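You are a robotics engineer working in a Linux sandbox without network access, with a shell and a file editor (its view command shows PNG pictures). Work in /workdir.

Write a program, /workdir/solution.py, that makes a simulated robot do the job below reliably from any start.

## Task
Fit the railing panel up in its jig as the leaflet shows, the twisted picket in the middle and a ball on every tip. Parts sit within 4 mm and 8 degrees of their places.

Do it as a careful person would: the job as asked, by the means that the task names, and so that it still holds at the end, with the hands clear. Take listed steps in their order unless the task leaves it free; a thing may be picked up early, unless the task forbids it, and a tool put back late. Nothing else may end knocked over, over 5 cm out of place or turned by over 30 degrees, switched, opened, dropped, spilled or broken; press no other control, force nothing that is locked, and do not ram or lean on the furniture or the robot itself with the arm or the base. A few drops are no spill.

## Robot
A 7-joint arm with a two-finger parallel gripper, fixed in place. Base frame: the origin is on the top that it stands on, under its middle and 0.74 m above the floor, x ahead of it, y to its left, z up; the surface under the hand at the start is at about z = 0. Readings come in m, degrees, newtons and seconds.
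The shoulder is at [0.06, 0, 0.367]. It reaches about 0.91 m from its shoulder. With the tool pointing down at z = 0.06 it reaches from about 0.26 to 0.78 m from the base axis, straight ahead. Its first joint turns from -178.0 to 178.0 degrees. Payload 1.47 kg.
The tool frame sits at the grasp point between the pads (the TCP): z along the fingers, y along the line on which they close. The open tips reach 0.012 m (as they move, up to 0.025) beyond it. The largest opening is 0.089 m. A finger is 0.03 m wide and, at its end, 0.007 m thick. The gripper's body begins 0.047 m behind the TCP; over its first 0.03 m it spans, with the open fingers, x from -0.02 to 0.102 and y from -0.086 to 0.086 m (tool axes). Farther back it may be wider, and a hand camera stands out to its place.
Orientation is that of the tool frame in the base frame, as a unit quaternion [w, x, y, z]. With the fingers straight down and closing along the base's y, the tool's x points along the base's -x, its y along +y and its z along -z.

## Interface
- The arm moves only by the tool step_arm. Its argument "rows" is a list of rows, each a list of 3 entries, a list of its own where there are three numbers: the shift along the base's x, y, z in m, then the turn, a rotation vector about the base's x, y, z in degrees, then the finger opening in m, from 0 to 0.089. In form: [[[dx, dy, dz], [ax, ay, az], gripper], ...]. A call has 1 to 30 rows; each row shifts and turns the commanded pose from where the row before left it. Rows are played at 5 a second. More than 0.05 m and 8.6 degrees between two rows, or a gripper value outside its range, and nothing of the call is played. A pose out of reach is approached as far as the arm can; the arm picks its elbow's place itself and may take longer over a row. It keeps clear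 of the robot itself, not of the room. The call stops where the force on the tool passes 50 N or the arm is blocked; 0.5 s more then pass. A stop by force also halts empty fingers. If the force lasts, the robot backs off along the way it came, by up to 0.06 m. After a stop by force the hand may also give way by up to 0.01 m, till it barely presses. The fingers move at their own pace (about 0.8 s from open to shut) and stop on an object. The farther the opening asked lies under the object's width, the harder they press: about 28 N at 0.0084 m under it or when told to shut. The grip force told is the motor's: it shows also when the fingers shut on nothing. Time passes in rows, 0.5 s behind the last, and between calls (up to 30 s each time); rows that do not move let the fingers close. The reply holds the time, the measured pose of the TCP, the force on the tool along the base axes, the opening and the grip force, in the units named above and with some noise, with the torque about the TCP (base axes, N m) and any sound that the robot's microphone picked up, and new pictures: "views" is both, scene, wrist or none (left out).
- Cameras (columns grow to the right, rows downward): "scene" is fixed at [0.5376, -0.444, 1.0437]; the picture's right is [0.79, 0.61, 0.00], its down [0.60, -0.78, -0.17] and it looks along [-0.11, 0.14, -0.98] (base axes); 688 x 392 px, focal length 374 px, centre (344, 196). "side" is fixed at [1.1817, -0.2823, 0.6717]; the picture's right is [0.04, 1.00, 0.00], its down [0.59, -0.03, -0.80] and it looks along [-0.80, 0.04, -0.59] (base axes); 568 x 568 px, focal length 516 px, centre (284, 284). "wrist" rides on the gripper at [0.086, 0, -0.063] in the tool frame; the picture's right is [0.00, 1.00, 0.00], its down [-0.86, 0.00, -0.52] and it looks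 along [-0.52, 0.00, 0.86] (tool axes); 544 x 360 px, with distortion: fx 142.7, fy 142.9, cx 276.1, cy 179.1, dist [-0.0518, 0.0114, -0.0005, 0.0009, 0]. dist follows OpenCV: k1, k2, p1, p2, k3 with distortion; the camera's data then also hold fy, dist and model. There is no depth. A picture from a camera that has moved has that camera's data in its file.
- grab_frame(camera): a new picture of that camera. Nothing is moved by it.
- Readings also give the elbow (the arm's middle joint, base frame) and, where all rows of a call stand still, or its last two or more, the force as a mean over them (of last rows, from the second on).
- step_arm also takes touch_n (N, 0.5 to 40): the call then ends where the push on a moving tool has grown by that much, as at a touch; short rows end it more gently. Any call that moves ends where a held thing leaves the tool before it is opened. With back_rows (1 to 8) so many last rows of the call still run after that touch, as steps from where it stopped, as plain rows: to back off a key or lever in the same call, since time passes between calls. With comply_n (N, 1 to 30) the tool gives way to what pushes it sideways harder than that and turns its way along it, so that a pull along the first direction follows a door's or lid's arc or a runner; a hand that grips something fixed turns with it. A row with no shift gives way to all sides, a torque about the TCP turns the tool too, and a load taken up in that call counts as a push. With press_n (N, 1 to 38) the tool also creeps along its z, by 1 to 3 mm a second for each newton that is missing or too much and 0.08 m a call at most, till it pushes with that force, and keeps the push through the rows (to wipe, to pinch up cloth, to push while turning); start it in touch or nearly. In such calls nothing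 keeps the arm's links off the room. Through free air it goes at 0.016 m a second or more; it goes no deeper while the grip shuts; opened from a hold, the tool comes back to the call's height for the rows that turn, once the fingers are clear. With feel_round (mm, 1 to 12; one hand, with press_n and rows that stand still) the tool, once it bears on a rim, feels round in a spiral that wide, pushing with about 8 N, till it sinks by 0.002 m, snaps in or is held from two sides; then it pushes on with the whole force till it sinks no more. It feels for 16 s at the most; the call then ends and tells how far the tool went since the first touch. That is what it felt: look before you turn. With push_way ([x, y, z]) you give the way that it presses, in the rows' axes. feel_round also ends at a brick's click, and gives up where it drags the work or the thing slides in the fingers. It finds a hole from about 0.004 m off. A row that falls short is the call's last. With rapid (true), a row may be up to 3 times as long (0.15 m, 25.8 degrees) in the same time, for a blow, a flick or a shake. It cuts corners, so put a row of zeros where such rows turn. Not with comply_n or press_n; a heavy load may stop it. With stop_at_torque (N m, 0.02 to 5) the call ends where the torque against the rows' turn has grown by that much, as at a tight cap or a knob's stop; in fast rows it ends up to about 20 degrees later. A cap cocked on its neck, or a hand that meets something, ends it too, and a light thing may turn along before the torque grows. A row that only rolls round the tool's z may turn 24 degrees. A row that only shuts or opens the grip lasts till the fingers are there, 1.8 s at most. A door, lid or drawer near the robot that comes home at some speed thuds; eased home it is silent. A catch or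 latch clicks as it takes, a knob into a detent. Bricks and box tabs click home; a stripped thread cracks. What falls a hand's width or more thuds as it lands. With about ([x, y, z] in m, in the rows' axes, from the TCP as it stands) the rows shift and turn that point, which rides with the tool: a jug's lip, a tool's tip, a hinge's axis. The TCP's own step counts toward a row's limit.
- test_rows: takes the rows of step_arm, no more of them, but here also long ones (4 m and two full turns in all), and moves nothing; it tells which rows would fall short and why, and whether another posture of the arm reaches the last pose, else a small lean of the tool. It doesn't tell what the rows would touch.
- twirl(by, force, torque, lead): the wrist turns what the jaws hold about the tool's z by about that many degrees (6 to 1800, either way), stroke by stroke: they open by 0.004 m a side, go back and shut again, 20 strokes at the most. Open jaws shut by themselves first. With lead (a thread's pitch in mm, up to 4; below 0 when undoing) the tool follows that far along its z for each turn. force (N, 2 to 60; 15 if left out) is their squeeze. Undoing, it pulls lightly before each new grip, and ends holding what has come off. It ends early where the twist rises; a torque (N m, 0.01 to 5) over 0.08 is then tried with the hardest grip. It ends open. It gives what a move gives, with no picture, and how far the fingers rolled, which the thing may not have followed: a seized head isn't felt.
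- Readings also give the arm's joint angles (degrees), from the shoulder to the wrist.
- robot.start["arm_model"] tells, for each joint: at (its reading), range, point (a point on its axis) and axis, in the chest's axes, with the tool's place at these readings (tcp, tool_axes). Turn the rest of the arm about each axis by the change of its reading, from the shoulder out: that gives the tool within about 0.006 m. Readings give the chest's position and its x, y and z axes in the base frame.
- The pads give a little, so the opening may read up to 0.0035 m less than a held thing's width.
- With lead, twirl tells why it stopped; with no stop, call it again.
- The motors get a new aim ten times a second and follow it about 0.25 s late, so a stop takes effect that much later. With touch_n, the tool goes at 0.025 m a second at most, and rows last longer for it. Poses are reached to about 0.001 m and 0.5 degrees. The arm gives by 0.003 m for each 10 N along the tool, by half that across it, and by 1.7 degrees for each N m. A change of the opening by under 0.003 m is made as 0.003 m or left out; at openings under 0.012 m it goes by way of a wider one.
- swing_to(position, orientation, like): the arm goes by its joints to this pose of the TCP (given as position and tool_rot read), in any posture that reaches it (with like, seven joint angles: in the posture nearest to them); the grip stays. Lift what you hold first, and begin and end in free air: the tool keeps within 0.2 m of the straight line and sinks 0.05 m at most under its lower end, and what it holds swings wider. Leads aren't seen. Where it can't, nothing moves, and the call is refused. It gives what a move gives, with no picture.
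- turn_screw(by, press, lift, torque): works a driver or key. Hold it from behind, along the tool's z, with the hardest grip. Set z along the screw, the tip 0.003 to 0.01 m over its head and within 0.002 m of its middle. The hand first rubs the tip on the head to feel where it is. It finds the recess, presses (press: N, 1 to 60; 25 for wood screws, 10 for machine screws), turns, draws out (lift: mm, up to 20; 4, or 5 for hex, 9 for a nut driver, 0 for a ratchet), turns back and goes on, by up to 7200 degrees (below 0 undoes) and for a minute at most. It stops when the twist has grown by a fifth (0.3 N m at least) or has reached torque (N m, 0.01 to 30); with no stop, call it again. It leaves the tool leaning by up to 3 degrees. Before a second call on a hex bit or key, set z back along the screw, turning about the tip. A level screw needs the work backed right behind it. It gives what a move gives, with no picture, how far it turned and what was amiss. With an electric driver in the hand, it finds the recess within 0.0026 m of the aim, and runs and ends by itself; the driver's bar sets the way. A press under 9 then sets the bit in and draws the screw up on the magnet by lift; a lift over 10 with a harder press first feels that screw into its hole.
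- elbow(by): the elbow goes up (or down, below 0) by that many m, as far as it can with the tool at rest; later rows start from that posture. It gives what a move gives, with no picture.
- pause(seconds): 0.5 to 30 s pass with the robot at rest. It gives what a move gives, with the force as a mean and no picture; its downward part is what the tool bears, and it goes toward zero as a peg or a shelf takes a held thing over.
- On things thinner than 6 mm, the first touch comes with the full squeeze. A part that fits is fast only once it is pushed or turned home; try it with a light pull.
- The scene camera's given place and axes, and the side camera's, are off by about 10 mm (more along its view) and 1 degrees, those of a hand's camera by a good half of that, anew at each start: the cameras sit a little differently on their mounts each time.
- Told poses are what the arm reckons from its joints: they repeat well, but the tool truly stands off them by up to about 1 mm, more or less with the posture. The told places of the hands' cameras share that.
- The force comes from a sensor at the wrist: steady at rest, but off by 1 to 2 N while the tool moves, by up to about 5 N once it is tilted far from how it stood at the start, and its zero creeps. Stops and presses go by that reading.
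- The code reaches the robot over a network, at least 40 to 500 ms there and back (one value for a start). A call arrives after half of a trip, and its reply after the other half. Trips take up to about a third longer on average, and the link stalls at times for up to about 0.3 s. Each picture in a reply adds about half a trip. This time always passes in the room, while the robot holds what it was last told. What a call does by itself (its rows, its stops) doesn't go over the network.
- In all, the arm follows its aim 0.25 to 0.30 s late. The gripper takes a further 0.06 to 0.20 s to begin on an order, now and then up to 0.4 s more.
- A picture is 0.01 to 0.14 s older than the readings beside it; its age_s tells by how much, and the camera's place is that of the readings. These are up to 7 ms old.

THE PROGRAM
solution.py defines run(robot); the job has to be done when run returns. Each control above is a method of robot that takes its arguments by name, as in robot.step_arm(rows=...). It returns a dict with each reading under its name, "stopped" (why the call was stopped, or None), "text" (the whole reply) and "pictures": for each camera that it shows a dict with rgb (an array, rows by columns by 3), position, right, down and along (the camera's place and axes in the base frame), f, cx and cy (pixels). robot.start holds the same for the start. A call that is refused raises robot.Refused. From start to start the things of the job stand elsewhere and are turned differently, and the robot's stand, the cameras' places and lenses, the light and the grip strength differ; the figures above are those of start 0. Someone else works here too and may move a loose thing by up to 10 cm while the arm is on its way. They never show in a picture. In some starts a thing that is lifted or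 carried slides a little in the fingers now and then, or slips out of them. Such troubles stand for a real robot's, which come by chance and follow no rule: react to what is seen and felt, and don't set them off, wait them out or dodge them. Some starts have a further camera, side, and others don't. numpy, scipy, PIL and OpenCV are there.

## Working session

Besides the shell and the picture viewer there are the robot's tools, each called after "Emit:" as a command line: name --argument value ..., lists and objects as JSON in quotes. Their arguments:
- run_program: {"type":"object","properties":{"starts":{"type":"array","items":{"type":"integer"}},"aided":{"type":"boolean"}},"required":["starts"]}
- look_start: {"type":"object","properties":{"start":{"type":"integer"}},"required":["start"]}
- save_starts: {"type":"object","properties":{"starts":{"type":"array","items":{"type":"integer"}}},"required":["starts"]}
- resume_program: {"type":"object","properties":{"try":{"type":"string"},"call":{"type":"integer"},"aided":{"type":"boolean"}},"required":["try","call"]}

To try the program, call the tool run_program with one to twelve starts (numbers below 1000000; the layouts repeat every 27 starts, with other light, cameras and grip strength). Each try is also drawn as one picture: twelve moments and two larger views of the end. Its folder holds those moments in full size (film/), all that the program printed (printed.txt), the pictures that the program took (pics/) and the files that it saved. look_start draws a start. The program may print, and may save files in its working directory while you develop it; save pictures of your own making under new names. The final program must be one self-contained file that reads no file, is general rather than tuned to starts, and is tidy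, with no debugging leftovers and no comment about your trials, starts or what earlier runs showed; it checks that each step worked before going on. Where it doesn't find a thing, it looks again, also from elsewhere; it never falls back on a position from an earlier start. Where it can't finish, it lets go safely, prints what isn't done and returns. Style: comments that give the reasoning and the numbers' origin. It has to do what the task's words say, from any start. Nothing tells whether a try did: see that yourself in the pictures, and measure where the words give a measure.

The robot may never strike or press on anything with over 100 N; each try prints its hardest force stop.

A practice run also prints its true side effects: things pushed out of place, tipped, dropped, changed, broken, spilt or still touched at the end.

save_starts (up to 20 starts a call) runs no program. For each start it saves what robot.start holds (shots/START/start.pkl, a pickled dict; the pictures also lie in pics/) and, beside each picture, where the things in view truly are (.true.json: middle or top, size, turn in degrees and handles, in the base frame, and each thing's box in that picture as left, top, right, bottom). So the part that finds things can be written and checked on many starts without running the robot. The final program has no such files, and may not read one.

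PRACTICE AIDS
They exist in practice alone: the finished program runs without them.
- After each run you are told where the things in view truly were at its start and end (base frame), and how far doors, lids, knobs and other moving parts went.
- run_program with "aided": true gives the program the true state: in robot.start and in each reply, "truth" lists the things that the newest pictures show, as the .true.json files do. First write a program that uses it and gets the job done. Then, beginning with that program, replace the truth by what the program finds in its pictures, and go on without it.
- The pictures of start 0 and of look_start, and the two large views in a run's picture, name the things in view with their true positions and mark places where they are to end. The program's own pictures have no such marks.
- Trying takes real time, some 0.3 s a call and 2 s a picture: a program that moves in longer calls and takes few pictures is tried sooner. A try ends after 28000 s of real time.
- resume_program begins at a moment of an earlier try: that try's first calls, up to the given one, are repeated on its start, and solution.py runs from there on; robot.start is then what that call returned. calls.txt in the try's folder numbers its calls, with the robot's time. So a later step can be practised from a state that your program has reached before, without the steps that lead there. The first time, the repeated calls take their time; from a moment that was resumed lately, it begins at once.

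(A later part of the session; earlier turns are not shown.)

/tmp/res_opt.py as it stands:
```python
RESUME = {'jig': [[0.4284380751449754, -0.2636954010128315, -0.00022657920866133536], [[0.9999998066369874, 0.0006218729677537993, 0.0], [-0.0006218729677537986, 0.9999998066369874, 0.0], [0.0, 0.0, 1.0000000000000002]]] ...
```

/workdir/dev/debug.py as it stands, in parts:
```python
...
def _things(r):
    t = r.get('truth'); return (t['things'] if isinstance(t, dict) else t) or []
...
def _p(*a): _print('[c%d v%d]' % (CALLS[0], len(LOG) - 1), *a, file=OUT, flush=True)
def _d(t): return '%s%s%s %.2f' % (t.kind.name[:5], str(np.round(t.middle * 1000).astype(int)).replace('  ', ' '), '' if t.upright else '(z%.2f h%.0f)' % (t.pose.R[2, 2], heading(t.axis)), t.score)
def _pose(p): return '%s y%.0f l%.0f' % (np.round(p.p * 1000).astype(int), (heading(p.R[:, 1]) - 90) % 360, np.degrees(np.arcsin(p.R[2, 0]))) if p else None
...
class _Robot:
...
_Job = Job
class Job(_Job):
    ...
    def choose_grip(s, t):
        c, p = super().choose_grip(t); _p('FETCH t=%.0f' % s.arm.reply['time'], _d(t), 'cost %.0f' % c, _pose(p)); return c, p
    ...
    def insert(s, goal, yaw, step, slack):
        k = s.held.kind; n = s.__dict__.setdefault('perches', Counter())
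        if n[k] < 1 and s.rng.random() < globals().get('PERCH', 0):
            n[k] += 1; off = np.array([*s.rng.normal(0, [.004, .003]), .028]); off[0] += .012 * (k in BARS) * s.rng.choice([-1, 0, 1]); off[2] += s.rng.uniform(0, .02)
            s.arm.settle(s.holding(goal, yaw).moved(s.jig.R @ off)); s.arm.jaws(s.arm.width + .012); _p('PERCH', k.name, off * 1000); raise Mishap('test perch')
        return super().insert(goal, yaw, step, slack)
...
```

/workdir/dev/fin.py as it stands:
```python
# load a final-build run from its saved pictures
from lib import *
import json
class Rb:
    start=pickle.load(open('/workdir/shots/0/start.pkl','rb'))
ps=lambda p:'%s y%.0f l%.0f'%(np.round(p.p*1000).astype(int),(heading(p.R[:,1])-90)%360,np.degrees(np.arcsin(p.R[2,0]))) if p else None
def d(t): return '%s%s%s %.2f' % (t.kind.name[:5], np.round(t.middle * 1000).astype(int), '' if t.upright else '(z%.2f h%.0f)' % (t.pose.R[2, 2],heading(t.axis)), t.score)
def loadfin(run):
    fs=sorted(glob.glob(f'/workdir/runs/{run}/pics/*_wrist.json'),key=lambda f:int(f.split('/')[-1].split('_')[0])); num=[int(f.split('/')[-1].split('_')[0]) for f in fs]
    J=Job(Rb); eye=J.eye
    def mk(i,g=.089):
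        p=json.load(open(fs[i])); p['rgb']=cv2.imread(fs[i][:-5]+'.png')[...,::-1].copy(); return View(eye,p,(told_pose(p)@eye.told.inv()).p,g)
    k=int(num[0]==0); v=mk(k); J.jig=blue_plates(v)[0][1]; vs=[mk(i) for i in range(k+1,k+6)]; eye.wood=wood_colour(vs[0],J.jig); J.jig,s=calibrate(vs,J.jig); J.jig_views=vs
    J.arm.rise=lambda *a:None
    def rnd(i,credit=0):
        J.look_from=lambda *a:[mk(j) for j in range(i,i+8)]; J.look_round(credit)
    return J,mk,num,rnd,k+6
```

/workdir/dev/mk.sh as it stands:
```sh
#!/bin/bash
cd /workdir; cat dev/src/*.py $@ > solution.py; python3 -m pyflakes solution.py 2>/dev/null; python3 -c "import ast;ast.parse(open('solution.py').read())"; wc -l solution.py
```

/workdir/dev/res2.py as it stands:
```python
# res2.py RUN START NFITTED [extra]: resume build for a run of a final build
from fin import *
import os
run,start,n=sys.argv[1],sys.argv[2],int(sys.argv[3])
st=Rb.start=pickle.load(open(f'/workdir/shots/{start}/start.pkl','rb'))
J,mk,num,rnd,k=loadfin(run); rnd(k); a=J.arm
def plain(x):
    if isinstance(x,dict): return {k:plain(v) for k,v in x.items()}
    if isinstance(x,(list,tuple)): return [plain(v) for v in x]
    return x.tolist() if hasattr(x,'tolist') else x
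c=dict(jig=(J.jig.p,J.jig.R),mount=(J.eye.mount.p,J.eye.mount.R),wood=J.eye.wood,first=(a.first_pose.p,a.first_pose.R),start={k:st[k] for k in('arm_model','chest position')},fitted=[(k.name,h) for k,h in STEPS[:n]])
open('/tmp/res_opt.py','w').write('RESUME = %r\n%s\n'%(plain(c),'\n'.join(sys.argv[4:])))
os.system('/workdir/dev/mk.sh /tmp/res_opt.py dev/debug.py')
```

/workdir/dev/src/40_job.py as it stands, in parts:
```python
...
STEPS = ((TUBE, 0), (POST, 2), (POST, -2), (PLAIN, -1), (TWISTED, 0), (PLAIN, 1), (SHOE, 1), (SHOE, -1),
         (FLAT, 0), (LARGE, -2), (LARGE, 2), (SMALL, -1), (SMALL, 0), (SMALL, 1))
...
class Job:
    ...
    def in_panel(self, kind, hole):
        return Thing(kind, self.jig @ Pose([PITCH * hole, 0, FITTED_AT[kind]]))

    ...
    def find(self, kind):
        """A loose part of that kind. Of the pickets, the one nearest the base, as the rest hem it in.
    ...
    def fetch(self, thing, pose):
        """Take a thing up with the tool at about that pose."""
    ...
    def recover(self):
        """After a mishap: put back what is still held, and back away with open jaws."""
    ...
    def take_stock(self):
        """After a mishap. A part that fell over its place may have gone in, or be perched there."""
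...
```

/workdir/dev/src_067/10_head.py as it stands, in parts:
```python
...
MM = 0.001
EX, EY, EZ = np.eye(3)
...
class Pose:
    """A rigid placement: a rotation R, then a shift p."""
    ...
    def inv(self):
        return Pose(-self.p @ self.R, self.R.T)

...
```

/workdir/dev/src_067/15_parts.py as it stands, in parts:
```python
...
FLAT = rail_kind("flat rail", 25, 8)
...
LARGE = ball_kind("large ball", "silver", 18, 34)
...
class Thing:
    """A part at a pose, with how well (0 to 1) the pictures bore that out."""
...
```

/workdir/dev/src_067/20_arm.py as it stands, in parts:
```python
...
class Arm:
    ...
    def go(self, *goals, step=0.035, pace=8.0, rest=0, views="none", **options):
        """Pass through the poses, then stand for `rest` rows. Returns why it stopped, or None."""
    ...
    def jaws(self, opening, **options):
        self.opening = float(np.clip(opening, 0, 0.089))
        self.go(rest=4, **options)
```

Emit:
run_program --starts '[269,270,271,272,273,274]'

```text
start 269: the program ran to its end; ended at 768 s after 411 calls; force stops 0; side effects: none; picture: runs/071_start269/film.png
truly, at the start (base frame, m): punched tube rail middle [0.409, -0.348, 0.01], turned 5.0 degrees; punched flat rail middle [0.396, -0.476, 0.004], turned -1.0 degrees; end post middle [0.17, -0.374, 0.098], turned 0.0 degrees; end post middle [0.17, -0.324, 0.098], turned 0.0 degrees; plain picket middle [0.17, -0.274, 0.094], turned 0.0 degrees; twisted picket middle [0.17, -0.224, 0.094], turned 0.0 degrees; plain picket middle [0.17, -0.174, 0.094], turned 0.0 degrees; cast picket shoe middle [0.623, -0.386, 0.012], turned -25.0 degrees; cast picket shoe middle [0.617, -0.475, 0.012], turned 16.0 degrees; large ball finial middle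 [0.658, -0.308, 0.026], turned -15.0 degrees; small ball finial middle [0.571, -0.184, 0.02], turned 32.0 degrees; small ball finial middle [0.729, -0.256, 0.02], turned -15.0 degrees; small ball finial middle [0.685, -0.086, 0.02], turned 23.0 degrees; large ball finial middle [0.72, -0.305, 0.026], turned 1.0 degrees
truly, at the end (base frame, m): punched tube rail middle [0.43, -0.264, 0.018], turned 0.0 degrees; punched flat rail middle [0.43, -0.264, 0.172], turned 0.0 degrees; end post middle [0.3, -0.264, 0.098], turned 3.0 degrees; end post middle [0.56, -0.264, 0.098], turned 3.0 degrees; plain picket middle [0.495, -0.264, 0.098], turned 2.0 degrees; twisted picket middle [0.43, -0.264, 0.098], turned 2.0 degrees; plain picket middle [0.365, -0.264, 0.098], turned 2.0 degrees; cast picket shoe middle [0.495, -0.264, 0.04], turned -90.0 degrees; cast picket shoe middle [0.365, -0.264, 0.04], turned -89.0 degrees; large ball finial middle [0.3, -0.264, 0.202], turned -87.0 degrees; small ball finial middle [0.365, -0.264, 0.196], turned -88.0 degrees; small ball finial middle [0.495, -0.264, 0.196], turned -88.0 degrees; small ball finial middle [0.43, -0.264, 0.196], turned -88.0 degrees; large ball finial middle [0.56, -0.264, 0.202], turned -89.0 degrees
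The panel is fitted up.

start 270: the program ran to its end; ended at 777 s after 407 calls; force stops 0; side effects: none; picture: runs/071_start270/film.png
truly, at the start (base frame, m): punched tube rail middle [0.418, -0.363, 0.01], turned -4.0 degrees; punched flat rail middle [0.392, -0.468, 0.013], turned -5.0 degrees; end post middle [0.17, -0.374, 0.098], turned 0.0 degrees; end post middle [0.17, -0.324, 0.098], turned 0.0 degrees; plain picket middle [0.17, -0.274, 0.094], turned 0.0 degrees; twisted picket middle [0.17, -0.224, 0.094], turned 0.0 degrees; plain picket middle [0.17, -0.174, 0.094], turned 0.0 degrees; cast picket shoe middle [0.666, -0.453, 0.012], turned -28.0 degrees; cast picket shoe middle [0.735, -0.341, 0.012], turned -26.0 degrees; large ball finial middle [0.668, -0.294, 0.026], turned 10.0 degrees; small ball finial middle [0.598, -0.151, 0.02], turned 35.0 degrees; small ball finial middle [0.684, -0.233, 0.02], turned 11.0 degrees; small ball finial middle [0.711, -0.182, 0.02], turned 14.0 degrees; large ball finial middle [0.605, -0.422, 0.026], turned 6.0 degrees
truly, at the end (base frame, m): punched tube rail middle [0.43, -0.264, 0.018], turned 0.0 degrees; punched flat rail middle [0.43, -0.264, 0.172], turned 0.0 degrees; end post middle [0.3, -0.264, 0.098], turned 3.0 degrees; end post middle [0.56, -0.264, 0.098], turned 2.0 degrees; plain picket middle [0.495, -0.264, 0.098], turned 2.0 degrees; twisted picket middle [0.43, -0.264, 0.098], turned 3.0 degrees; plain picket middle [0.365, -0.264, 0.098], turned 2.0 degrees; cast picket shoe middle [0.365, -0.264, 0.04], turned -87.0 degrees; cast picket shoe middle [0.495, -0.264, 0.04], turned -88.0 degrees; large ball finial middle [0.3, -0.265, 0.202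], turned -88.0 degrees; small ball finial middle [0.365, -0.265, 0.196], turned -89.0 degrees; small ball finial middle [0.43, -0.265, 0.196], turned -88.0 degrees; small ball finial middle [0.495, -0.264, 0.196], turned -88.0 degrees; large ball finial middle [0.56, -0.264, 0.202], turned -89.0 degrees
The panel is fitted up.

start 271: the program ran to its end; ended at 935 s after 499 calls; force stops 0; side effects: none; picture: runs/071_start271/film.png
truly, at the start (base frame, m): punched tube rail middle [0.413, -0.355, 0.01], turned -6.0 degrees; punched flat rail middle [0.429, -0.447, 0.016], turned 2.0 degrees; end post middle [0.17, -0.374, 0.098], turned 0.0 degrees; end post middle [0.17, -0.324, 0.098], turned 0.0 degrees; plain picket middle [0.17, -0.274, 0.094], turned 0.0 degrees; twisted picket middle [0.17, -0.224, 0.094], turned 0.0 degrees; plain picket middle [0.17, -0.174, 0.094], turned 0.0 degrees; cast picket shoe middle [0.607, -0.374, 0.012], turned -21.0 degrees; cast picket shoe middle [0.724, -0.396, 0.012], turned -39.0 degrees; large ball finial middle [0.666, -0.296, 0.026], turned 1.0 degrees; small ball finial middle [0.572, -0.169, 0.02], turned 23.0 degrees; small ball finial middle [0.779, -0.263, 0.02], turned 13.0 degrees; small ball finial middle [0.736, -0.178, 0.02], turned 20.0 degrees; large ball finial middle [0.718, -0.292, 0.026], turned 1.0 degrees
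truly, at the end (base frame, m): punched tube rail middle [0.43, -0.264, 0.018], turned 0.0 degrees; punched flat rail middle [0.43, -0.264, 0.172], turned 0.0 degrees; end post middle [0.3, -0.264, 0.098], turned 3.0 degrees; end post middle [0.56, -0.264, 0.098], turned 3.0 degrees; plain picket middle [0.495, -0.264, 0.098], turned 2.0 degrees; twisted picket middle [0.43, -0.264, 0.098], turned 2.0 degrees; plain picket middle [0.364, -0.264, 0.098], turned 0.0 degrees; cast picket shoe middle [0.365, -0.264, 0.04], turned -91.0 degrees; cast picket shoe middle [0.495, -0.264, 0.04], turned -89.0 degrees; large ball finial middle [0.3, -0.265, 0.202], turned -87.0 degrees; small ball finial middle [0.364, -0.264, 0.196], turned -2.0 degrees; small ball finial middle [0.43, -0.264, 0.196], turned -88.0 degrees; small ball finial middle [0.495, -0.264, 0.196], turned -88.0 degrees; large ball finial middle [0.56, -0.264, 0.202], turned -88.0 degrees; leaflet middle [0.49, 0.003, 0.133], turned -6.0 degrees
Trying again: stopped in row 1: the held thing left the tool; the commanded pose is now the measured one
Trying again: the large ball is not where it was
The panel is fitted up.

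start 272: the program ran to its end; ended at 1292 s after 637 calls; force stops 0; side effects: none; picture: runs/071_start272/film.png
truly, at the start (base frame, m): punched tube rail middle [0.435, -0.349, 0.01], turned 4.0 degrees; punched flat rail middle [0.465, -0.486, 0.004], turned -2.0 degrees; end post middle [0.17, -0.374, 0.098], turned 0.0 degrees; end post middle [0.17, -0.324, 0.098], turned 0.0 degrees; plain picket middle [0.17, -0.274, 0.094], turned 0.0 degrees; twisted picket middle [0.17, -0.224, 0.094], turned 0.0 degrees; plain picket middle [0.17, -0.174, 0.094], turned 0.0 degrees; cast picket shoe middle [0.636, -0.373, 0.012], turned 22.0 degrees; cast picket shoe middle [0.724, -0.399, 0.012], turned -6.0 degrees; large ball finial middle [0.587, -0.172, 0.026], turned -11.0 degrees; small ball finial middle [0.652, -0.165, 0.02], turned 7.0 degrees; small ball finial middle [0.769, -0.282, 0.02], turned 24.0 degrees; small ball finial middle [0.704, -0.251, 0.02], turned -1.0 degrees; large ball finial middle [0.698, -0.315, 0.026], turned -15.0 degrees; leaflet middle [0.509, -0.005, 0.133], turned 0.0 degrees
truly, at the end (base frame, m): punched tube rail middle [0.43, -0.264, 0.018], turned 0.0 degrees; punched flat rail middle [0.43, -0.264, 0.172], turned 0.0 degrees; end post middle [0.3, -0.264, 0.098], turned 3.0 degrees; end post middle [0.56, -0.264, 0.098], turned 3.0 degrees; plain picket middle [0.495, -0.264, 0.098], turned 2.0 degrees; twisted picket middle [0.43, -0.264, 0.098], turned 3.0 degrees; plain picket middle [0.365, -0.264, 0.098], turned 2.0 degrees; cast picket shoe middle [0.364, -0.264, 0.04], turned -87.0 degrees; cast picket shoe middle [0.494, -0.264, 0.04], turned -89.0 degrees; large ball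 finial middle [0.299, -0.264, 0.202], turned -89.0 degrees; small ball finial middle [0.495, -0.264, 0.196], turned -88.0 degrees; small ball finial middle [0.365, -0.264, 0.196], turned -88.0 degrees; small ball finial middle [0.43, -0.264, 0.196], turned -88.0 degrees; large ball finial middle [0.56, -0.263, 0.202], turned -88.0 degrees; leaflet middle [0.509, -0.005, 0.133], turned 0.0 degrees
Trying again: stopped in row 5: the held thing left the tool; the commanded pose is now the measured one
Trying again: the held thing left the tool; the commanded pose is now the measured one
Trying again: the small ball rests otherwise than it seemed
Trying again: the jaws closed to 9 mm, which is no small ball
The panel is fitted up.

start 273: the program ran to its end; ended at 763 s after 417 calls; force stops 0; side effects: none; picture: runs/071_start273/film.png
truly, at the start (base frame, m): punched tube rail middle [0.386, -0.377, 0.01], turned -3.0 degrees; punched flat rail middle [0.346, -0.471, 0.011], turned -4.0 degrees; end post middle [0.17, -0.374, 0.098], turned 0.0 degrees; end post middle [0.17, -0.324, 0.098], turned 0.0 degrees; plain picket middle [0.17, -0.274, 0.094], turned 0.0 degrees; twisted picket middle [0.17, -0.224, 0.094], turned 0.0 degrees; plain picket middle [0.17, -0.174, 0.094], turned 0.0 degrees; cast picket shoe middle [0.572, -0.409, 0.012], turned 3.0 degrees; cast picket shoe middle [0.631, -0.461, 0.012], turned 8.0 degrees; large ball finial middle [0.674, -0.305, 0.026], turned 9.0 degrees; small ball finial middle [0.563, -0.114, 0.02], turned -14.0 degrees; small ball finial middle [0.752, -0.193, 0.02], turned 7.0 degrees; small ball finial middle [0.616, -0.169, 0.02], turned -17.0 degrees; large ball finial middle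 [0.747, -0.302, 0.026], turned 0.0 degrees
truly, at the end (base frame, m): punched tube rail middle [0.43, -0.264, 0.018], turned 0.0 degrees; punched flat rail middle [0.43, -0.264, 0.172], turned -180.0 degrees; end post middle [0.3, -0.264, 0.098], turned 2.0 degrees; end post middle [0.56, -0.264, 0.098], turned 2.0 degrees; plain picket middle [0.495, -0.264, 0.098], turned 2.0 degrees; twisted picket middle [0.43, -0.264, 0.098], turned 2.0 degrees; plain picket middle [0.365, -0.264, 0.098], turned 2.0 degrees; cast picket shoe middle [0.495, -0.264, 0.04], turned -90.0 degrees; cast picket shoe middle [0.365, -0.264, 0.04], turned -88.0 degrees; large ball finial middle [0.56, -0.264, 0.202], turned -89.0 degrees; small ball finial middle [0.365, -0.264, 0.196], turned -88.0 degrees; small ball finial middle [0.495, -0.264, 0.196], turned -88.0 degrees; small ball finial middle [0.43, -0.264, 0.196], turned -88.0 degrees; large ball finial middle [0.3, -0.265, 0.202], turned -88.0 degrees
The panel is fitted up.

start 274: the program ran to its end; ended at 978 s after 437 calls; force stops 0; side effects: none; picture: runs/071_start274/film.png
truly, at the start (base frame, m): punched tube rail middle [0.452, -0.367, 0.01], turned 3.0 degrees; punched flat rail middle [0.465, -0.454, 0.016], turned -4.0 degrees; end post middle [0.17, -0.374, 0.098], turned 0.0 degrees; end post middle [0.17, -0.324, 0.098], turned 0.0 degrees; plain picket middle [0.17, -0.274, 0.094], turned 0.0 degrees; twisted picket middle [0.17, -0.224, 0.094], turned 0.0 degrees; plain picket middle [0.17, -0.174, 0.094], turned 0.0 degrees; cast picket shoe middle [0.678, -0.385, 0.012], turned 32.0 degrees; cast picket shoe middle [0.657, -0.447, 0.012], turned 0.0 degrees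; large ball finial middle [0.649, -0.294, 0.026], turned 7.0 degrees; small ball finial middle [0.706, -0.317, 0.02], turned -27.0 degrees; small ball finial middle [0.773, -0.239, 0.02], turned -12.0 degrees; small ball finial middle [0.672, -0.19, 0.02], turned -24.0 degrees; large ball finial middle [0.772, -0.179, 0.026], turned 1.0 degrees; leaflet middle [0.437, 0.001, 0.133], turned -19.0 degrees
truly, at the end (base frame, m): punched tube rail middle [0.43, -0.264, 0.018], turned 0.0 degrees; punched flat rail middle [0.43, -0.264, 0.172], turned 0.0 degrees; end post middle [0.3, -0.264, 0.098], turned 3.0 degrees; end post middle [0.56, -0.264, 0.098], turned 3.0 degrees; plain picket middle [0.495, -0.264, 0.098], turned 2.0 degrees; twisted picket middle [0.43, -0.264, 0.098], turned 0.0 degrees; plain picket middle [0.365, -0.264, 0.098], turned 3.0 degrees; cast picket shoe middle [0.495, -0.264, 0.04], turned -87.0 degrees; cast picket shoe middle [0.365, -0.264, 0.04], turned -86.0 degrees; large ball finial middle [0.301, -0.265, 0.202], turned -87.0 degrees; small ball finial middle [0.43, -0.265, 0.196], turned -92.0 degrees; small ball finial middle [0.496, -0.264, 0.196], turned -88.0 degrees; small ball finial middle [0.365, -0.264, 0.196], turned -88.0 degrees; large ball finial middle [0.561, -0.264, 0.202], turned -87.0 degrees; leaflet middle [0.437, 0.001, 0.133], turned -19.0 degrees
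Trying again: the shoe is not where it was
The panel is fitted up.
```

```bash
cd /workdir; cat dev/debug.py; ls runs/069_start265; cat runs/069_start265/dbg.txt | cut -c1-260 | head -40
```

```text
# ---- development only ----
import pickle, sys, time
np.set_printoptions(suppress=True, linewidth=170, precision=1)
JOINTS = open('joints.txt', 'w'); LEAF = []; LOG = []; CALLS = [0]; OUT = open('dbg.txt', 'w'); DROP = globals().get('DROP', 0); RESUME = globals().get('RESUME')
_KINDS = {'tube': TUBE, 'flat': FLAT, 'post': POST, 'plain': PLAIN, 'twisted': TWISTED, 'shoe': SHOE, 'large': LARGE, 'small': SMALL}
_print = print
def print(*a): _print(*a, file=OUT, flush=True); a[0].startswith('Trying') or _print(*a)
def _things(r):
    t = r.get('truth'); return (t['things'] if isinstance(t, dict) else t) or []
def _true(r, kind, p):
    ts = [t for t in _things(r) if any(k in t['name'] and alike(K) is alike(kind) for k, K in _KINDS.items())]
    return min(ts, key=lambda t: np.linalg.norm(np.array(t['centre']) - p)) if ts else None
def _centre(t):
    return t.pose([0, 0, {SHOE: .0115, LARGE: .026, SMALL: .0205}.get(t.kind, 0)])
def _err(r, t):
    tr = _true(r, t.kind, _centre(t))
    return '' if not tr else 'err%s tilt %s' % ((_centre(t) - tr['centre']) * 1000, tr['tilt'])
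def _p(*a): _print('[c%d v%d]' % (CALLS[0], len(LOG) - 1), *a, file=OUT, flush=True)
def _d(t): return '%s%s%s %.2f' % (t.kind.name[:5], str(np.round(t.middle * 1000).astype(int)).replace('  ', ' '), '' if t.upright else '(z%.2f h%.0f)' % (t.pose.R[2, 2], heading(t.axis)), t.score)
def _pose(p): return '%s y%.0f l%.0f' % (np.round(p.p * 1000).astype(int), (heading(p.R[:, 1]) - 90) % 360, np.degrees(np.arcsin(p.R[2, 0]))) if p else None
def _pack(t): return t and (t.kind.name, t.pose.p, t.pose.R)
class _Robot:
    def __init__(s, r): s.r = r; s.start = r.start; s.Refused = r.Refused
    def __getattr__(s, n):
        def f(**k):
            CALLS[0] += 1; r = getattr(s.r, n)(**k)
            if n == 'test_rows':
                return r
            _print(CALLS[0], n, '%.1f' % r['time'], np.round(np.array(r['position']) * 1000).astype(int), np.round(r['joint angles']).astype(int), np.round(np.array(r['joint angles']) - k['like']).astype(int) if 'like' in k else '', 'g%.1f' % (r['grip_width'] * 1000), 'F', np.array(r['wrist_force']), file=JOINTS, flush=True)
            for t in _things(r):
                if 'leaflet' in t['name'] and np.hypot(*t['centre'][:2]) < .9:
                    c = np.array(t['centre']) * 1000
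                    if not LEAF or np.abs(c - LEAF[-1]).max() > 0.9: LEAF.append(c); _p('LEAFLET', c, t['yaw'])
            for l in r['text'].split('\n'):
                if (':' not in l or 'heard' in l or 'sound' in l) and l.strip(): _p('TEXT', n, l[:200])
            if r['stopped'] and 'touch_n' not in k and 'stop_at_torque' not in k: _p('STOP', n, r['stopped'][:100])
            return r
        return f
_iip = is_in_place
def is_in_place(view, thing, others):
    lean = 0.7 * (thing.kind in BARS); seen = refine([view], thing, [1.5, 1.5, 1, lean, lean, 0], (3, 2, 1.5), others=others); ok = _iip(view, thing, others)
    _p('   inplace' if ok else '   NOT IN PLACE', '%.2f' % seen.score, thing.kind.name, (seen.middle - thing.middle) * 1000); return ok
_Job = Job
class Job(_Job):
    def __init__(s, robot):
        if RESUME:
            robot.start.update({k: v for k, v in RESUME['start'].items() if k not in robot.start})
            robot.start['pictures'] = robot.step_arm(rows=[[[0, 0, 0], [0, 0, 0], min(robot.start['grip_width'], .089)]], views='wrist')['pictures']
        super().__init__(_Robot(robot)); global JOB; JOB = s
        s.rng = np.random.default_rng(int(robot.start['pictures']['wrist']['rgb'].sum()) + int(DROP * 1000)); s.dropped = set()
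    def view(s):
        r = s.arm.reply; f = sys._getframe(1)
        while f.f_code.co_name in ('look', '<listcomp>', 'look_from'): f = f.f_back
        LOG.append(dict(tag=f.f_code.co_name, pic=r['pictures']['wrist'], p=s.arm.pose.p, R=s.arm.pose.R, g=s.arm.width, truth=_things(r), q=r['joint angles'], elbow=r['elbow'], call=CALLS[0],
                        held=_pack(s.held), fitted=[(k.name, h) for k, h in s.fitted], loose=[_pack(t) for t in s.loose]))
        s.last = r
        return super().view()
    def find_jig(s):
        if RESUME:
            R = RESUME; s.jig = Pose(*R['jig']); s.eye.mount = Pose(*R['mount']); s.eye.wood = np.array(R['wood'], np.float32); s.first_clutter = np.zeros((400, 510))
            s.fitted = {st for st in STEPS if [st[0].name, st[1]] in R['fitted']}; s.arm.first_pose = Pose(*R['first'])
            s.arm.go(s.arm.aim.moved(-0.05 * s.arm.aim.R[:, 2]), step=0.015); return
        super().find_jig(); _p('jig', s.jig.p * 1000, '%.2f' % heading(s.jig.R[:, 0]), 'mount', (s.eye.mount.p - s.eye.told.p) * 1000)
    def look_round(s, *a, **k):
        t0 = time.process_time(); old = list(s.loose); super().look_round(*a, **k)
        _p('ROUND %.0fs' % (time.process_time() - t0), 'kept %d of %d;' % (sum(t in s.loose for t in old), len(old)), 'missing %d;' % (len(s.open_steps) - len(s.loose)), '; '.join(_d(t) for t in s.loose if t not in old))
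        seen = {}
        for l in LOG[-8:]: seen.update({(t['name'], tuple(t['centre'])): t for t in l['truth']})
        for t in seen.values():
            if any(k in t['name'] for k in _KINDS) and min([np.linalg.norm(_centre(x) - t['centre']) for x in s.loose + s.panel(s.fitted)]) > .006: _p('   UNSEEN', t['name'], t['centre'], t['yaw'], t['tilt'])
    def choose_grip(s, t):
        c, p = super().choose_grip(t); _p('FETCH t=%.0f' % s.arm.reply['time'], _d(t), 'cost %.0f' % c, _pose(p)); return c, p
    def approach(s, t, p):
        if sys._getframe(1).f_code.co_name == 'rake': _p('RAKE', _pose(p))
        return super().approach(t, p)
    def track(s, view, thing, pose, whole=True):
        seen = fit_closely(view, thing, [other for other in s.loose if other.distance(thing.middle) < 0.1]); LOG[-1]['thing'] = _pack(thing)
        _p('   track %.2f' % seen.score, 'holes %.2f roll %.0f' % (holes_match([view], seen), np.degrees(np.arcsin(.9999 * seen.pose.R[2, 1]))) if thing.kind in RAILS else '', 'd', (seen.middle - thing.middle) * 1000, _err(s.last, seen))
        return super().track(view, thing, pose, whole)
    def identify(s, t, k):
        _p('   width %.1f' % (s.arm.width * 1000)); return super().identify(t, k)
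    def look(s, *g):
        s.lv = super().look(*g); return s.lv
    def measure(s):
        ok = s._measure(); K = globals().get('SKEW')
        if K and s.held.kind in FITTINGS and s.__dict__.get('skewed') is not s.held:
            s.skewed = s.held; n = s.__dict__.setdefault('sk', set()); k = 0 if s.under_way in n else K.pop(0); n.add(s.under_way); s.held.pose = s.held.pose.moved(k * MM * unit(s.eye.mount.p - s.held.middle)); _p('SKEW', k)
        return ok
    def _measure(s):
        h0 = Thing(s.held.kind, s.held.pose); g0 = h0.pose; ok = super().measure(); view = s.lv; g = s.held.pose; sup = refine_held(view, h0, (1.5, 0.5, 3 if h0.kind in FITTINGS else 1 if h0.kind in RAILS else 0.5, 0.3, 3, 0.5)).score
        _p('   held %.2f' % sup, 'd', (g.p - g0.p) * 1000, rotvec(g.R @ g0.R.T), _err(s.last, Thing(s.held.kind, view.tool @ g))); return ok
    def cruise(s, goal):
        if s.held and sys._getframe(1).f_code.co_name.startswith('fit') and s.held.kind not in s.dropped and s.rng.random() < DROP * (2 if s.held.kind in BARS else 1):
            s.dropped.add(s.held.kind); a, b, q = s.room().route(goal, s.held); s.arm.travel(a); q = s.arm.angles + min(1, 1.6 * s.rng.random()) * (q - s.arm.angles)
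            s.arm.swing(Pose(*[x[0] for x in s.arm.chain(q[None])[2:]]), q); s.arm.jaws(s.arm.width + .012); _p('DROP', s.held.kind.name, _pose(s.arm.pose)); raise Mishap('test drop')
        super().cruise(goal)
    def confirm(s, step):
        if globals().get('RESEAT') and step[0] in RAILS and ('re', step[0]) not in s.dropped:
            s.dropped.add(('re', step[0])); raise Mishap('test reseat')
        super().confirm(step)
    def feels_home(s, rail):
        f = s.arm.feel
        def feel(*a, **k):
            r = f(*a, **k); _p('   PROUD %.1f' % ((s.arm.pose.p[2] - rail.points[:, 2].max() - tip_reach(0)) * 1000), r); return r
        s.arm.feel = feel
        try: return super().feels_home(rail)
        finally: s.arm.feel = f
    def insert(s, goal, yaw, step, slack):
        k = s.held.kind; n = s.__dict__.setdefault('perches', Counter())
        if n[k] < 1 and s.rng.random() < globals().get('PERCH', 0):
            n[k] += 1; off = np.array([*s.rng.normal(0, [.004, .003]), .028]); off[0] += .012 * (k in BARS) * s.rng.choice([-1, 0, 1]); off[2] += s.rng.uniform(0, .02)
            s.arm.settle(s.holding(goal, yaw).moved(s.jig.R @ off)); s.arm.jaws(s.arm.width + .012); _p('PERCH', k.name, off * 1000); raise Mishap('test perch')
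        return super().insert(goal, yaw, step, slack)
    def fit_round(s, goal, a):
        k = s.held.kind; n = s.__dict__.setdefault('perches', Counter())
        if n[k] < 2 and s.rng.random() < globals().get('PERCH', 0):
            n[k] += 1; tip = Pose(goal).at(TIP).p; s.cruise(s.holding(tip + 0.065 * EZ, 30)); s.measure(); off = np.array([*s.rng.normal(0, .001, 2), s.rng.uniform(.002, .02)])
            s.arm.settle(s.holding(tip + off, s.rng.uniform(30, 100))); s.arm.jaws(s.arm.width + .012); _p('PERCH', k.name, off * 1000); raise Mishap('test perch')
        return super().fit_round(goal, a)
    def inspect(s, step, fallen=False):
        r = super().inspect(step, fallen)
        if fallen: _p('INSPECT', step[0].name, step[1], 'in' if step in s.fitted else 'out', r and _d(r), [(t['centre'], t['tilt']) for t in [_true(s.last, step[0], s.in_panel(*step).middle)] if t])
        return r
    def set_down(s, avoid=None):
        t0 = time.process_time(); super().set_down(avoid); _p('LAID %.0fs' % (time.process_time() - t0), _d(s.laid))
    def check_hold(s):
        who = sys._getframe(1)
        if who.f_code.co_name in ('insert', 'fit_round', 'set_down', 'fit_bar'):
            l = who.f_locals; ref = l.get('home') or l.get('on_tip') or l.get('on_tube') or l.get('pose')
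            _p('   %s' % who.f_code.co_name, l.get('peck', ''), 'dz %.1f' % ((s.arm.pose.p[2] - ref.p[2]) * 1000), _pose(s.arm.pose))
        super().check_hold()
_run = run
def run(robot):
    try: _run(robot)
    finally:
        _p('END t=%.0f cpu=%.0f' % (JOB.arm.reply['time'], time.process_time()))
        pickle.dump(LOG, open('log.pkl', 'wb')); a = JOB.arm
        if JOB.jig: pickle.dump(dict(jig=(JOB.jig.p, JOB.jig.R), mount=(JOB.eye.mount.p, JOB.eye.mount.R), wood=JOB.eye.wood, first=(a.first_pose.p, a.first_pose.R),
                                     start={k: robot.start[k] for k in ('arm_model', 'chest position')}), open('cal.pkl', 'wb'))
calls.txt
dbg.txt
film
film.png
joints.txt
pics
printed.txt
solution.py
[c0 v-1] start [ 430 -264  233] y180 l-3 w24.8 [ 0.9  0.1 -4.6] [ 1. 13.  2.] None
[c1 v-1] LEAFLET [482.   3. 133.] 3.0
[c1 v-1]       [('punched f', [429, -264, 209], 0), ('end post', [299, -264, 98], 0), ('end post', [560, -264, 98], 0), ('plain pic', [495, -264, 98], 0), ('twisted p', [430, -264, 98], 0), ('plain pic', [365, -264, 98], 0)]
[c2 v-1] True [2.2 0.  0.1] [ 0.   1.2 -0.1] [ 428.4 -263.7   -0.2] -0.03563069874212091
[c3 v-1] above [ 428 -264  220] y180 l-4 w24.8 [ 0.9  0.1 -4.3] [ 0. 15.  2.] None
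[c4 v-1]       [('punched f', [426, -264, 193], 2), ('end post', [299, -264, 98], 0), ('end post', [560, -264, 98], 0), ('plain pic', [495, -264, 98], 0), ('twisted p', [430, -264, 98], 0), ('plain pic', [365, -264, 98], 0)]
[c5 v-1] felt 29.0 [ 429 -265  222] y180 l-4 w0.0 [ 0.7 -0.2 -0.3] [ 6. 12.  1.] stopped in row 3: the force on the tool passed its limit at 50 N (the readings are from after the stop); the commanded pose is now the measured one
[c6 v-1]       [('punched f', [423, -352, 4], 0), ('end post', [299, -264, 98], 0), ('end post', [560, -264, 98], 0), ('plain pic', [495, -264, 98], 0), ('twisted p', [430, -264, 98], 0), ('plain pic', [365, -264, 98], 0)]
[c7 v-1] lifted [ 428 -264  220] y180 l-4 w0.0 [ 0.7  0.3 -0.4] [-3. 12.  1.] None
[c8 v-1]       [('punched f', [423, -352, 4], 0), ('end post', [299, -264, 98], 0), ('end post', [560, -264, 98], 0), ('plain pic', [495, -264, 98], 0), ('twisted p', [430, -264, 98], 0), ('plain pic', [365, -264, 98], 0)]
[c10 v-1] above [ 430 -264  220] y180 l-4 w0.0 [ 0.7  0.1 -0.3] [ 1. 12.  2.] None
[c11 v-1]       [('punched f', [423, -352, 4], 0), ('end post', [299, -264, 98], 0), ('end post', [560, -264, 98], 0), ('plain pic', [495, -264, 98], 0), ('twisted p', [430, -264, 98], 0), ('plain pic', [365, -264, 98], 0)]
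[c12 v-1] felt 18.9 [ 431 -265  212] y179 l-4 w0.0 [0.9 0.4 0.5] [-2. 14.  2.] stopped in row 8: the force on the tool changed by as much as was asked; the commanded pose now lies on the row's line, as far along as the tool got
[c13 v-1]       [('punched f', [423, -352, 4], 0), ('end post', [299, -264, 98], 0), ('end post', [560, -264, 98], 0), ('plain pic', [495, -264, 98], 0), ('twisted p', [430, -264, 98], 0), ('plain pic', [365, -264, 98], 0)]
[c14 v-1] lifted [ 430 -264  221] y179 l-4 w0.0 [ 0.6  0.2 -0.3] [-2. 10.  1.] None
[c15 v-1]       [('punched f', [423, -352, 4], 0), ('end post', [299, -264, 98], 0), ('end post', [560, -264, 98], 0), ('plain pic', [495, -264, 98], 0), ('twisted p', [430, -264, 98], 0), ('plain pic', [365, -264, 98], 0)]
[c19 v-1] above [ 427 -265  221] y180 l-4 w0.0 [ 0.7  0.3 -0.4] [-3. 11.  1.] None
[c20 v-1]       [('punched f', [423, -352, 4], 0), ('end post', [299, -264, 98], 0), ('end post', [560, -264, 98], 0), ('plain pic', [495, -264, 98], 0), ('twisted p', [430, -264, 98], 0), ('plain pic', [365, -264, 98], 0)]
[c21 v-1] felt 19.2 [ 427 -265  212] y180 l-4 w0.0 [0.9 0.5 0.3] [-4. 15.  1.] stopped in row 9: the force on the tool changed by as much as was asked; the commanded pose now lies on the row's line, as far along as the tool got
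[c22 v-1]       [('punched f', [423, -352, 4], 0), ('end post', [299, -264, 98], 0), ('end post', [560, -264, 98], 0), ('plain pic', [495, -264, 98], 0), ('twisted p', [430, -264, 98], 0), ('plain pic', [365, -264, 98], 0)]
[c23 v-1] lifted [ 427 -264  221] y180 l-4 w0.0 [ 0.8  0.4 -0.4] [-4. 14.  2.] None
[c24 v-1]       [('punched f', [423, -352, 4], 0), ('end post', [299, -264, 98], 0), ('end post', [560, -264, 98], 0), ('plain pic', [495, -264, 98], 0), ('twisted p', [430, -264, 98], 0), ('plain pic', [365, -264, 98], 0)]
[c28 v-1] above [ 428 -262  221] y180 l-4 w0.0 [ 1.   0.2 -0.3] [-1. 17.  2.] None
[c29 v-1]       [('punched f', [423, -352, 4], 0), ('end post', [299, -264, 98], 0), ('end post', [560, -264, 98], 0), ('plain pic', [495, -264, 98], 0), ('twisted p', [430, -264, 98], 0), ('plain pic', [365, -264, 98], 0)]
[c30 v-1] felt 19.1 [ 430 -262  212] y180 l-3 w0.0 [1.  0.3 0.2] [-2. 17.  1.] stopped in row 9: the force on the tool changed by as much as was asked; the commanded pose now lies on the row's line, as far along as the tool got
[c31 v-1]       [('punched f', [423, -352, 4], 0), ('end post', [299, -264, 98], 0), ('end post', [560, -264, 98], 0), ('plain pic', [495, -264, 98], 0), ('twisted p', [429, -264, 98], 0), ('plain pic', [365, -264, 98], 0)]
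[c32 v-1] lifted [ 428 -262  221] y180 l-3 w0.0 [ 0.8  0.4 -0.4] [-4. 14.  1.] None
[c33 v-1]       [('punched f', [423, -352, 4], 0), ('end post', [299, -264, 98], 0), ('end post', [560, -264, 98], 0), ('plain pic', [495, -264, 98], 0), ('twisted p', [430, -264, 98], 0), ('plain pic', [365, -264, 98], 0)]
```

View /workdir/runs/071_start272/film.png

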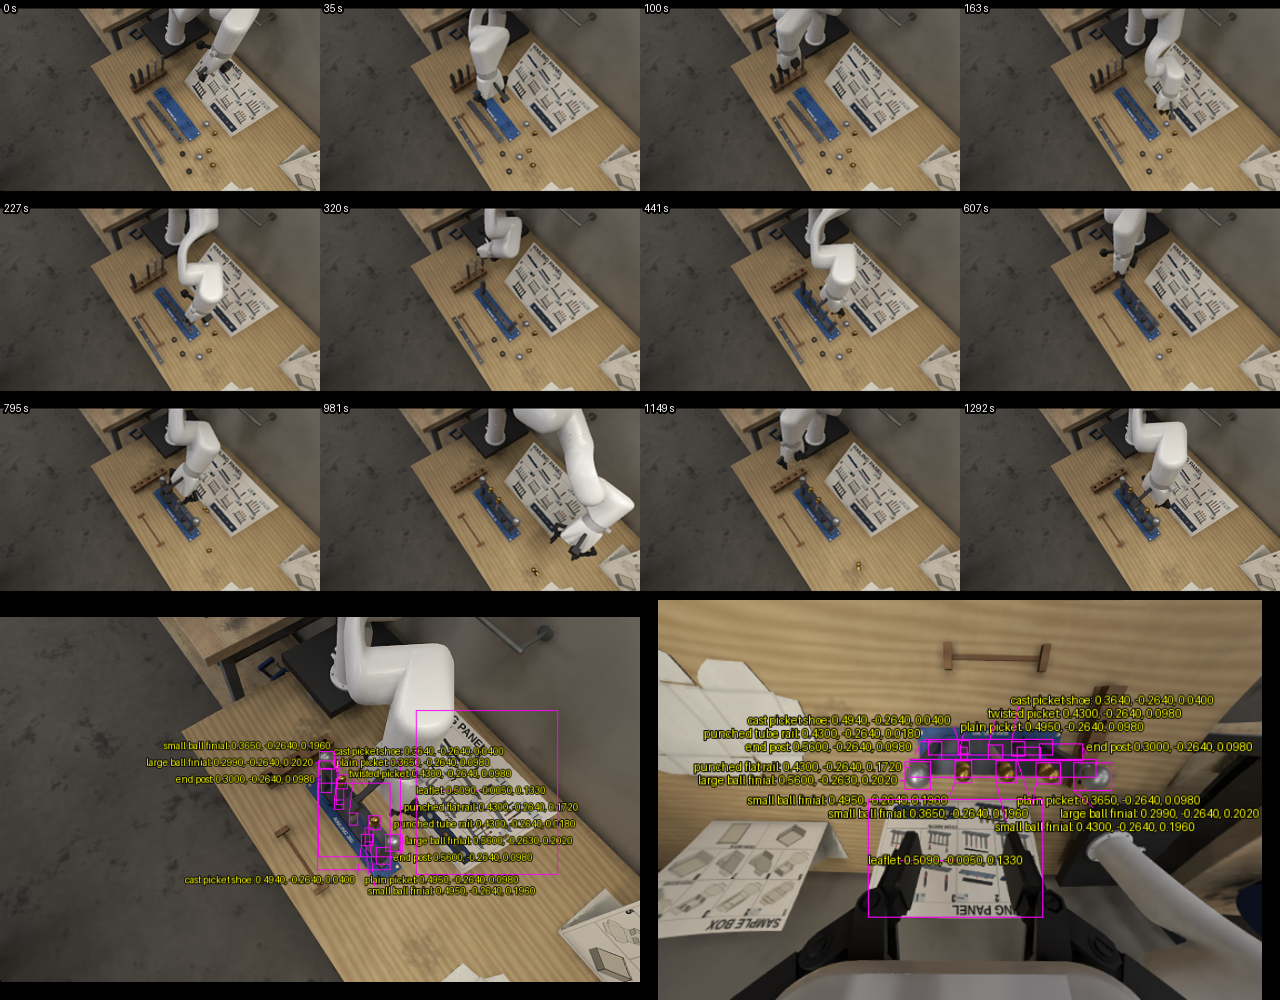

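```bash
cd /workdir && export OMP_NUM_THREADS=1 && sed -i 's/    def check_hold(s):/    def check_hold(s, *least):/; s/        super().check_hold()/        super().check_hold(*least)/' dev/debug.py && cat > dev/hook265b.py <<'EOF'


def run(robot):
    R = RESUME
    robot.start.update({k: v for k, v in R['start'].items() if k not in robot.start})
    s = _Job(_Robot(robot))
    s.jig = Pose(*R['jig']); s.eye.mount = Pose(*R['mount']); s.eye.wood = np.array(R['wood'], np.float32); s.arm.first_pose = Pose(*R['first'])
    s.first_clutter = np.zeros((400, 510)); s.fitted = {st for st in STEPS if [st[0].name, st[1]] in R['fitted']}
    a = s.arm; a.opening = 0.0; goal = s.in_panel(FLAT, 0).pose.p
    s.held = Thing(FLAT, a.pose.inv() @ Pose(goal + 0.04 * EZ, s.jig.R)); s.under_way = (FLAT, 0)
    s.way_back = [Pose([.5, -.44, .06]), Pose([.5, -.44, .015])]
    def show(tag):
        r = a.reply
        _p(tag, _pose(a.pose), 'w%.1f' % (a.width * 1000), np.array(r['wrist_force']), r['stopped'])
        a.go(rest=1, views='scene')
        _p('     ', [(t['name'][:9], np.round(np.array(t['centre']) * 1000).astype(int).tolist(), t['tilt']) for t in _things(a.reply) if any(k in t['name'] for k in ('flat', 'post', 'plain', 'twisted', 'large'))])
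    feel = a.feel
    def lose(shift, force, **k):
        a.feel = feel
        feel(shift * .55, force); a.jaws(.034); a.jaws(0); show('lost'); return True
    a.feel = lose
    try:
        _p('insert', s.insert(goal, 0, 1.5 * MM, 0.006))
    except Mishap as m:
        _p('MISHAP', m, s.held)
    s.take_stock(); show('stock'); _p((FLAT, 0) in s.fitted, [_d(t) for t in s.loose])
    t = s.find(LARGE); s.fetch(t, s.choose_grip(t)[1]); show('fetched')
    s.way_back = []; s.recover(); show('lowered')
EOF
python3 dev/res2.py 067_start265 265 8 && dev/mk.sh /tmp/res_opt.py dev/debug.py dev/hook265b.py
```

```text
2189 solution.py
2217 solution.py
```

Emit:
resume_program --try "067_start265" --call 280 --aided true

```text
start 265: the program crashed; ended at 723 s after 7 calls; force stops 0; side effects: none; picture: runs/072_start265/film.png
truly, at the start (base frame, m): punched tube rail middle [0.419, -0.347, 0.01], turned -5.0 degrees; punched flat rail middle [0.51, -0.445, 0.015], turned 1.0 degrees; end post middle [0.17, -0.374, 0.098], turned 0.0 degrees; end post middle [0.17, -0.324, 0.098], turned 0.0 degrees; plain picket middle [0.17, -0.274, 0.094], turned 0.0 degrees; twisted picket middle [0.17, -0.224, 0.094], turned 0.0 degrees; plain picket middle [0.17, -0.174, 0.094], turned 0.0 degrees; cast picket shoe middle [0.638, -0.386, 0.012], turned 38.0 degrees; cast picket shoe middle [0.759, -0.359, 0.012], turned 2.0 degrees; large ball finial middle [0.651, -0.308, 0.026], turned -26.0 degrees; small ball finial middle [0.562, -0.165, 0.02], turned -20.0 degrees; small ball finial middle [0.695, -0.224, 0.02], turned 4.0 degrees; small ball finial middle [0.606, -0.156, 0.02], turned 1.0 degrees; large ball finial middle [0.782, -0.269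, 0.026], turned -17.0 degrees; leaflet middle [0.482, 0.003, 0.133], turned 3.0 degrees
truly, at the end (base frame, m): punched tube rail middle [0.43, -0.264, 0.018], turned 0.0 degrees; punched flat rail middle [0.43, -0.264, 0.172], turned 0.0 degrees; end post middle [0.299, -0.264, 0.098], turned 0.0 degrees; end post middle [0.56, -0.264, 0.098], turned 0.0 degrees; plain picket middle [0.495, -0.264, 0.098], turned 1.0 degrees; twisted picket middle [0.43, -0.264, 0.098], turned 0.0 degrees; plain picket middle [0.365, -0.264, 0.098], turned 2.0 degrees; cast picket shoe middle [0.365, -0.264, 0.04], turned 3.0 degrees; cast picket shoe middle [0.495, -0.265, 0.04], turned -87.0 degrees; large ball finial middle [0.572, -0.366, 0.026], turned -30.0 degrees; small ball finial middle [0.562, -0.165, 0.02], turned -20.0 degrees; small ball finial middle [0.695, -0.224, 0.02], turned 4.0 degrees; small ball finial middle [0.606, -0.156, 0.02], turned 1.0 degrees; large ball finial middle [0.671, -0.165, 0.026], turned -28.0 degrees; leaflet middle [0.482, 0.003, 0.133], turned 3.0 degrees
Traceback (most recent call last):
  File "solution.py", line 2215, in run
    s.take_stock(); show('stock'); _p((FLAT, 0) in s.fitted, [_d(t) for t in s.loose])
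    ~~~~~~~~~~~~^^
  File "solution.py", line 1992, in take_stock
    self.laid = step and self.inspect(step, fallen=True)
                         ~~~~~~~~~~~~^^^^^^^^^^^^^^^^^^^
  File "solution.py", line 1562, in inspect
    self.cruise(self.over_jig(PITCH * hole, *place))
    ~~~~~~~~~~~^^^^^^^^^^^^^^^^^^^^^^^^^^^^^^^^^^^^^
  File "solution.py", line 1591, in cruise
    first, second, posture = self.room().route(goal, self.held)
                             ~~~~~~~~~^^
  File "solution.py", line 1453, in room
    return Room(self.arm, self.survey, np.maximum(self.clutter, self.survey.heights(things)))
                                                                ^^^^^^^^^^^^^^^^^^^
AttributeError: 'NoneType' object has no attribute 'heights'
```

```bash
cd /workdir; d=$(ls -d runs/*_start265 | tail -1); echo $d; cut -c1-330 $d/dbg.txt; cp dev/final_070.py solution.py; cat dev/src/*.py | cmp - solution.py && echo restored
```

```text
runs/072_start265
[c1 v-1] LEAFLET [482.   3. 133.] 3.0
[c4 v-1] lost [ 431 -264  202] y180 l-3 w12.1 [0.7 0.3 2.4] None
[c5 v-1]       [('punched f', [430, -264, 172], 0), ('end post', [299, -264, 98], 0), ('end post', [560, -264, 98], 0), ('plain pic', [495, -264, 98], 0), ('twisted p', [430, -264, 98], 0), ('plain pic', [365, -264, 98], 0), ('large bal', [572, -366, 26], 0), ('large bal', [671, -165, 26], 0)]
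[c5 v-1] MISHAP the flat rail slipped out None
restored
```

```bash
cd /workdir && sed -i "s/    s.take_stock(); show('stock')/    s.recover(); s.look_round(); s.take_stock(); show('stock')/" dev/hook265b.py && dev/mk.sh /tmp/res_opt.py dev/debug.py dev/hook265b.py
```

```text
2217 solution.py
```

Emit:
resume_program --try "067_start265" --call 280 --aided true

```text
start 265: the program ran to its end; ended at 899 s after 74 calls; force stops 0; side effects: none; picture: runs/073_start265/film.png
truly, at the start (base frame, m): punched tube rail middle [0.419, -0.347, 0.01], turned -5.0 degrees; punched flat rail middle [0.51, -0.445, 0.015], turned 1.0 degrees; end post middle [0.17, -0.374, 0.098], turned 0.0 degrees; end post middle [0.17, -0.324, 0.098], turned 0.0 degrees; plain picket middle [0.17, -0.274, 0.094], turned 0.0 degrees; twisted picket middle [0.17, -0.224, 0.094], turned 0.0 degrees; plain picket middle [0.17, -0.174, 0.094], turned 0.0 degrees; cast picket shoe middle [0.638, -0.386, 0.012], turned 38.0 degrees; cast picket shoe middle [0.759, -0.359, 0.012], turned 2.0 degrees; large ball finial middle [0.651, -0.308, 0.026], turned -26.0 degrees; small ball finial middle [0.562, -0.165, 0.02], turned -20.0 degrees; small ball finial middle [0.695, -0.224, 0.02], turned 4.0 degrees; small ball finial middle [0.606, -0.156, 0.02], turned 1.0 degrees; large ball finial middle [0.782, -0.269, 0.026], turned -17.0 degrees; leaflet middle [0.482, 0.003, 0.133], turned 3.0 degrees
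truly, at the end (base frame, m): punched tube rail middle [0.43, -0.264, 0.018], turned 0.0 degrees; punched flat rail middle [0.43, -0.264, 0.172], turned 0.0 degrees; end post middle [0.299, -0.264, 0.098], turned 0.0 degrees; end post middle [0.56, -0.264, 0.098], turned 0.0 degrees; plain picket middle [0.495, -0.264, 0.098], turned 2.0 degrees; twisted picket middle [0.43, -0.264, 0.098], turned 0.0 degrees; plain picket middle [0.365, -0.264, 0.098], turned 2.0 degrees; cast picket shoe middle [0.365, -0.264, 0.04], turned 3.0 degrees; cast picket shoe middle [0.495, -0.265, 0.04], turned -87.0 degrees; large ball finial middle [0.572, -0.366, 0.026], turned -30.0 degrees; small ball finial middle [0.562, -0.165, 0.02], turned -20.0 degrees; small ball finial middle [0.695, -0.224, 0.02], turned 4.0 degrees; small ball finial middle [0.606, -0.156, 0.02], turned 1.0 degrees; large ball finial middle [0.671, -0.165, 0.026], turned -28.0 degrees; leaflet middle [0.482, 0.003, 0.133], turned 3.0 degrees
```

```bash
cd /workdir; d=$(ls -d runs/*_start265 | tail -1); echo $d; cut -c1-330 $d/dbg.txt; cp dev/final_070.py solution.py; cat dev/src/*.py | cmp - solution.py && echo restored
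```

```text
runs/073_start265
[c1 v-1] LEAFLET [482.   3. 133.] 3.0
[c4 v-1] lost [ 431 -264  202] y180 l-3 w12.1 [1.  0.4 2.3] None
[c5 v-1]       [('punched f', [430, -264, 172], 0), ('end post', [299, -264, 98], 0), ('end post', [560, -264, 98], 0), ('plain pic', [495, -264, 98], 0), ('twisted p', [430, -264, 98], 0), ('plain pic', [365, -264, 98], 0), ('large bal', [572, -366, 26], 0), ('large bal', [671, -165, 26], 0)]
[c5 v-1] MISHAP the flat rail slipped out None
[c30 v-1]    inplace 0.60 flat rail [ 0.5 -1.5  0.3]
[c58 v-1] stock [ 278 -334  280] y0 l0 w88.7 [ 0.9  0.2 -0.3] None
[c59 v-1]       [('punched f', [430, -264, 172], 0), ('end post', [299, -264, 98], 0), ('end post', [560, -264, 98], 0), ('plain pic', [495, -264, 98], 0), ('twisted p', [430, -264, 98], 0), ('plain pic', [365, -264, 98], 0), ('large bal', [572, -366, 26], 0), ('large bal', [671, -165, 26], 0)]
[c59 v-1] True ['small[ 696 -224  29] 1.07', 'small[ 607 -156  29] 1.05', 'small[ 562 -165  29] 1.04', 'large[ 572 -366  35] 0.99', 'large[ 672 -164  34] 0.97']
[c69 v-1] fetched [ 572 -366   75] y147 l0 w35.2 [ 0.7  0.2 -2.5] None
[c70 v-1]       [('punched f', [430, -264, 172], 0), ('end post', [299, -264, 98], 0), ('end post', [560, -264, 98], 0), ('plain pic', [495, -264, 98], 0), ('twisted p', [430, -264, 98], 0), ('plain pic', [365, -264, 98], 0), ('large bal', [572, -366, 66], 0), ('large bal', [671, -165, 26], 0)]
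[c73 v-1] lowered [ 572 -365   84] y147 l0 w49.1 [ 0.8  0.2 -0.1] None
[c74 v-1]       [('punched f', [430, -264, 172], 0), ('end post', [299, -264, 98], 0), ('end post', [560, -264, 98], 0), ('plain pic', [495, -264, 98], 0), ('twisted p', [430, -264, 98], 0), ('plain pic', [365, -264, 98], 0), ('large bal', [572, -366, 26], 0), ('large bal', [671, -165, 26], 0)]
restored
```

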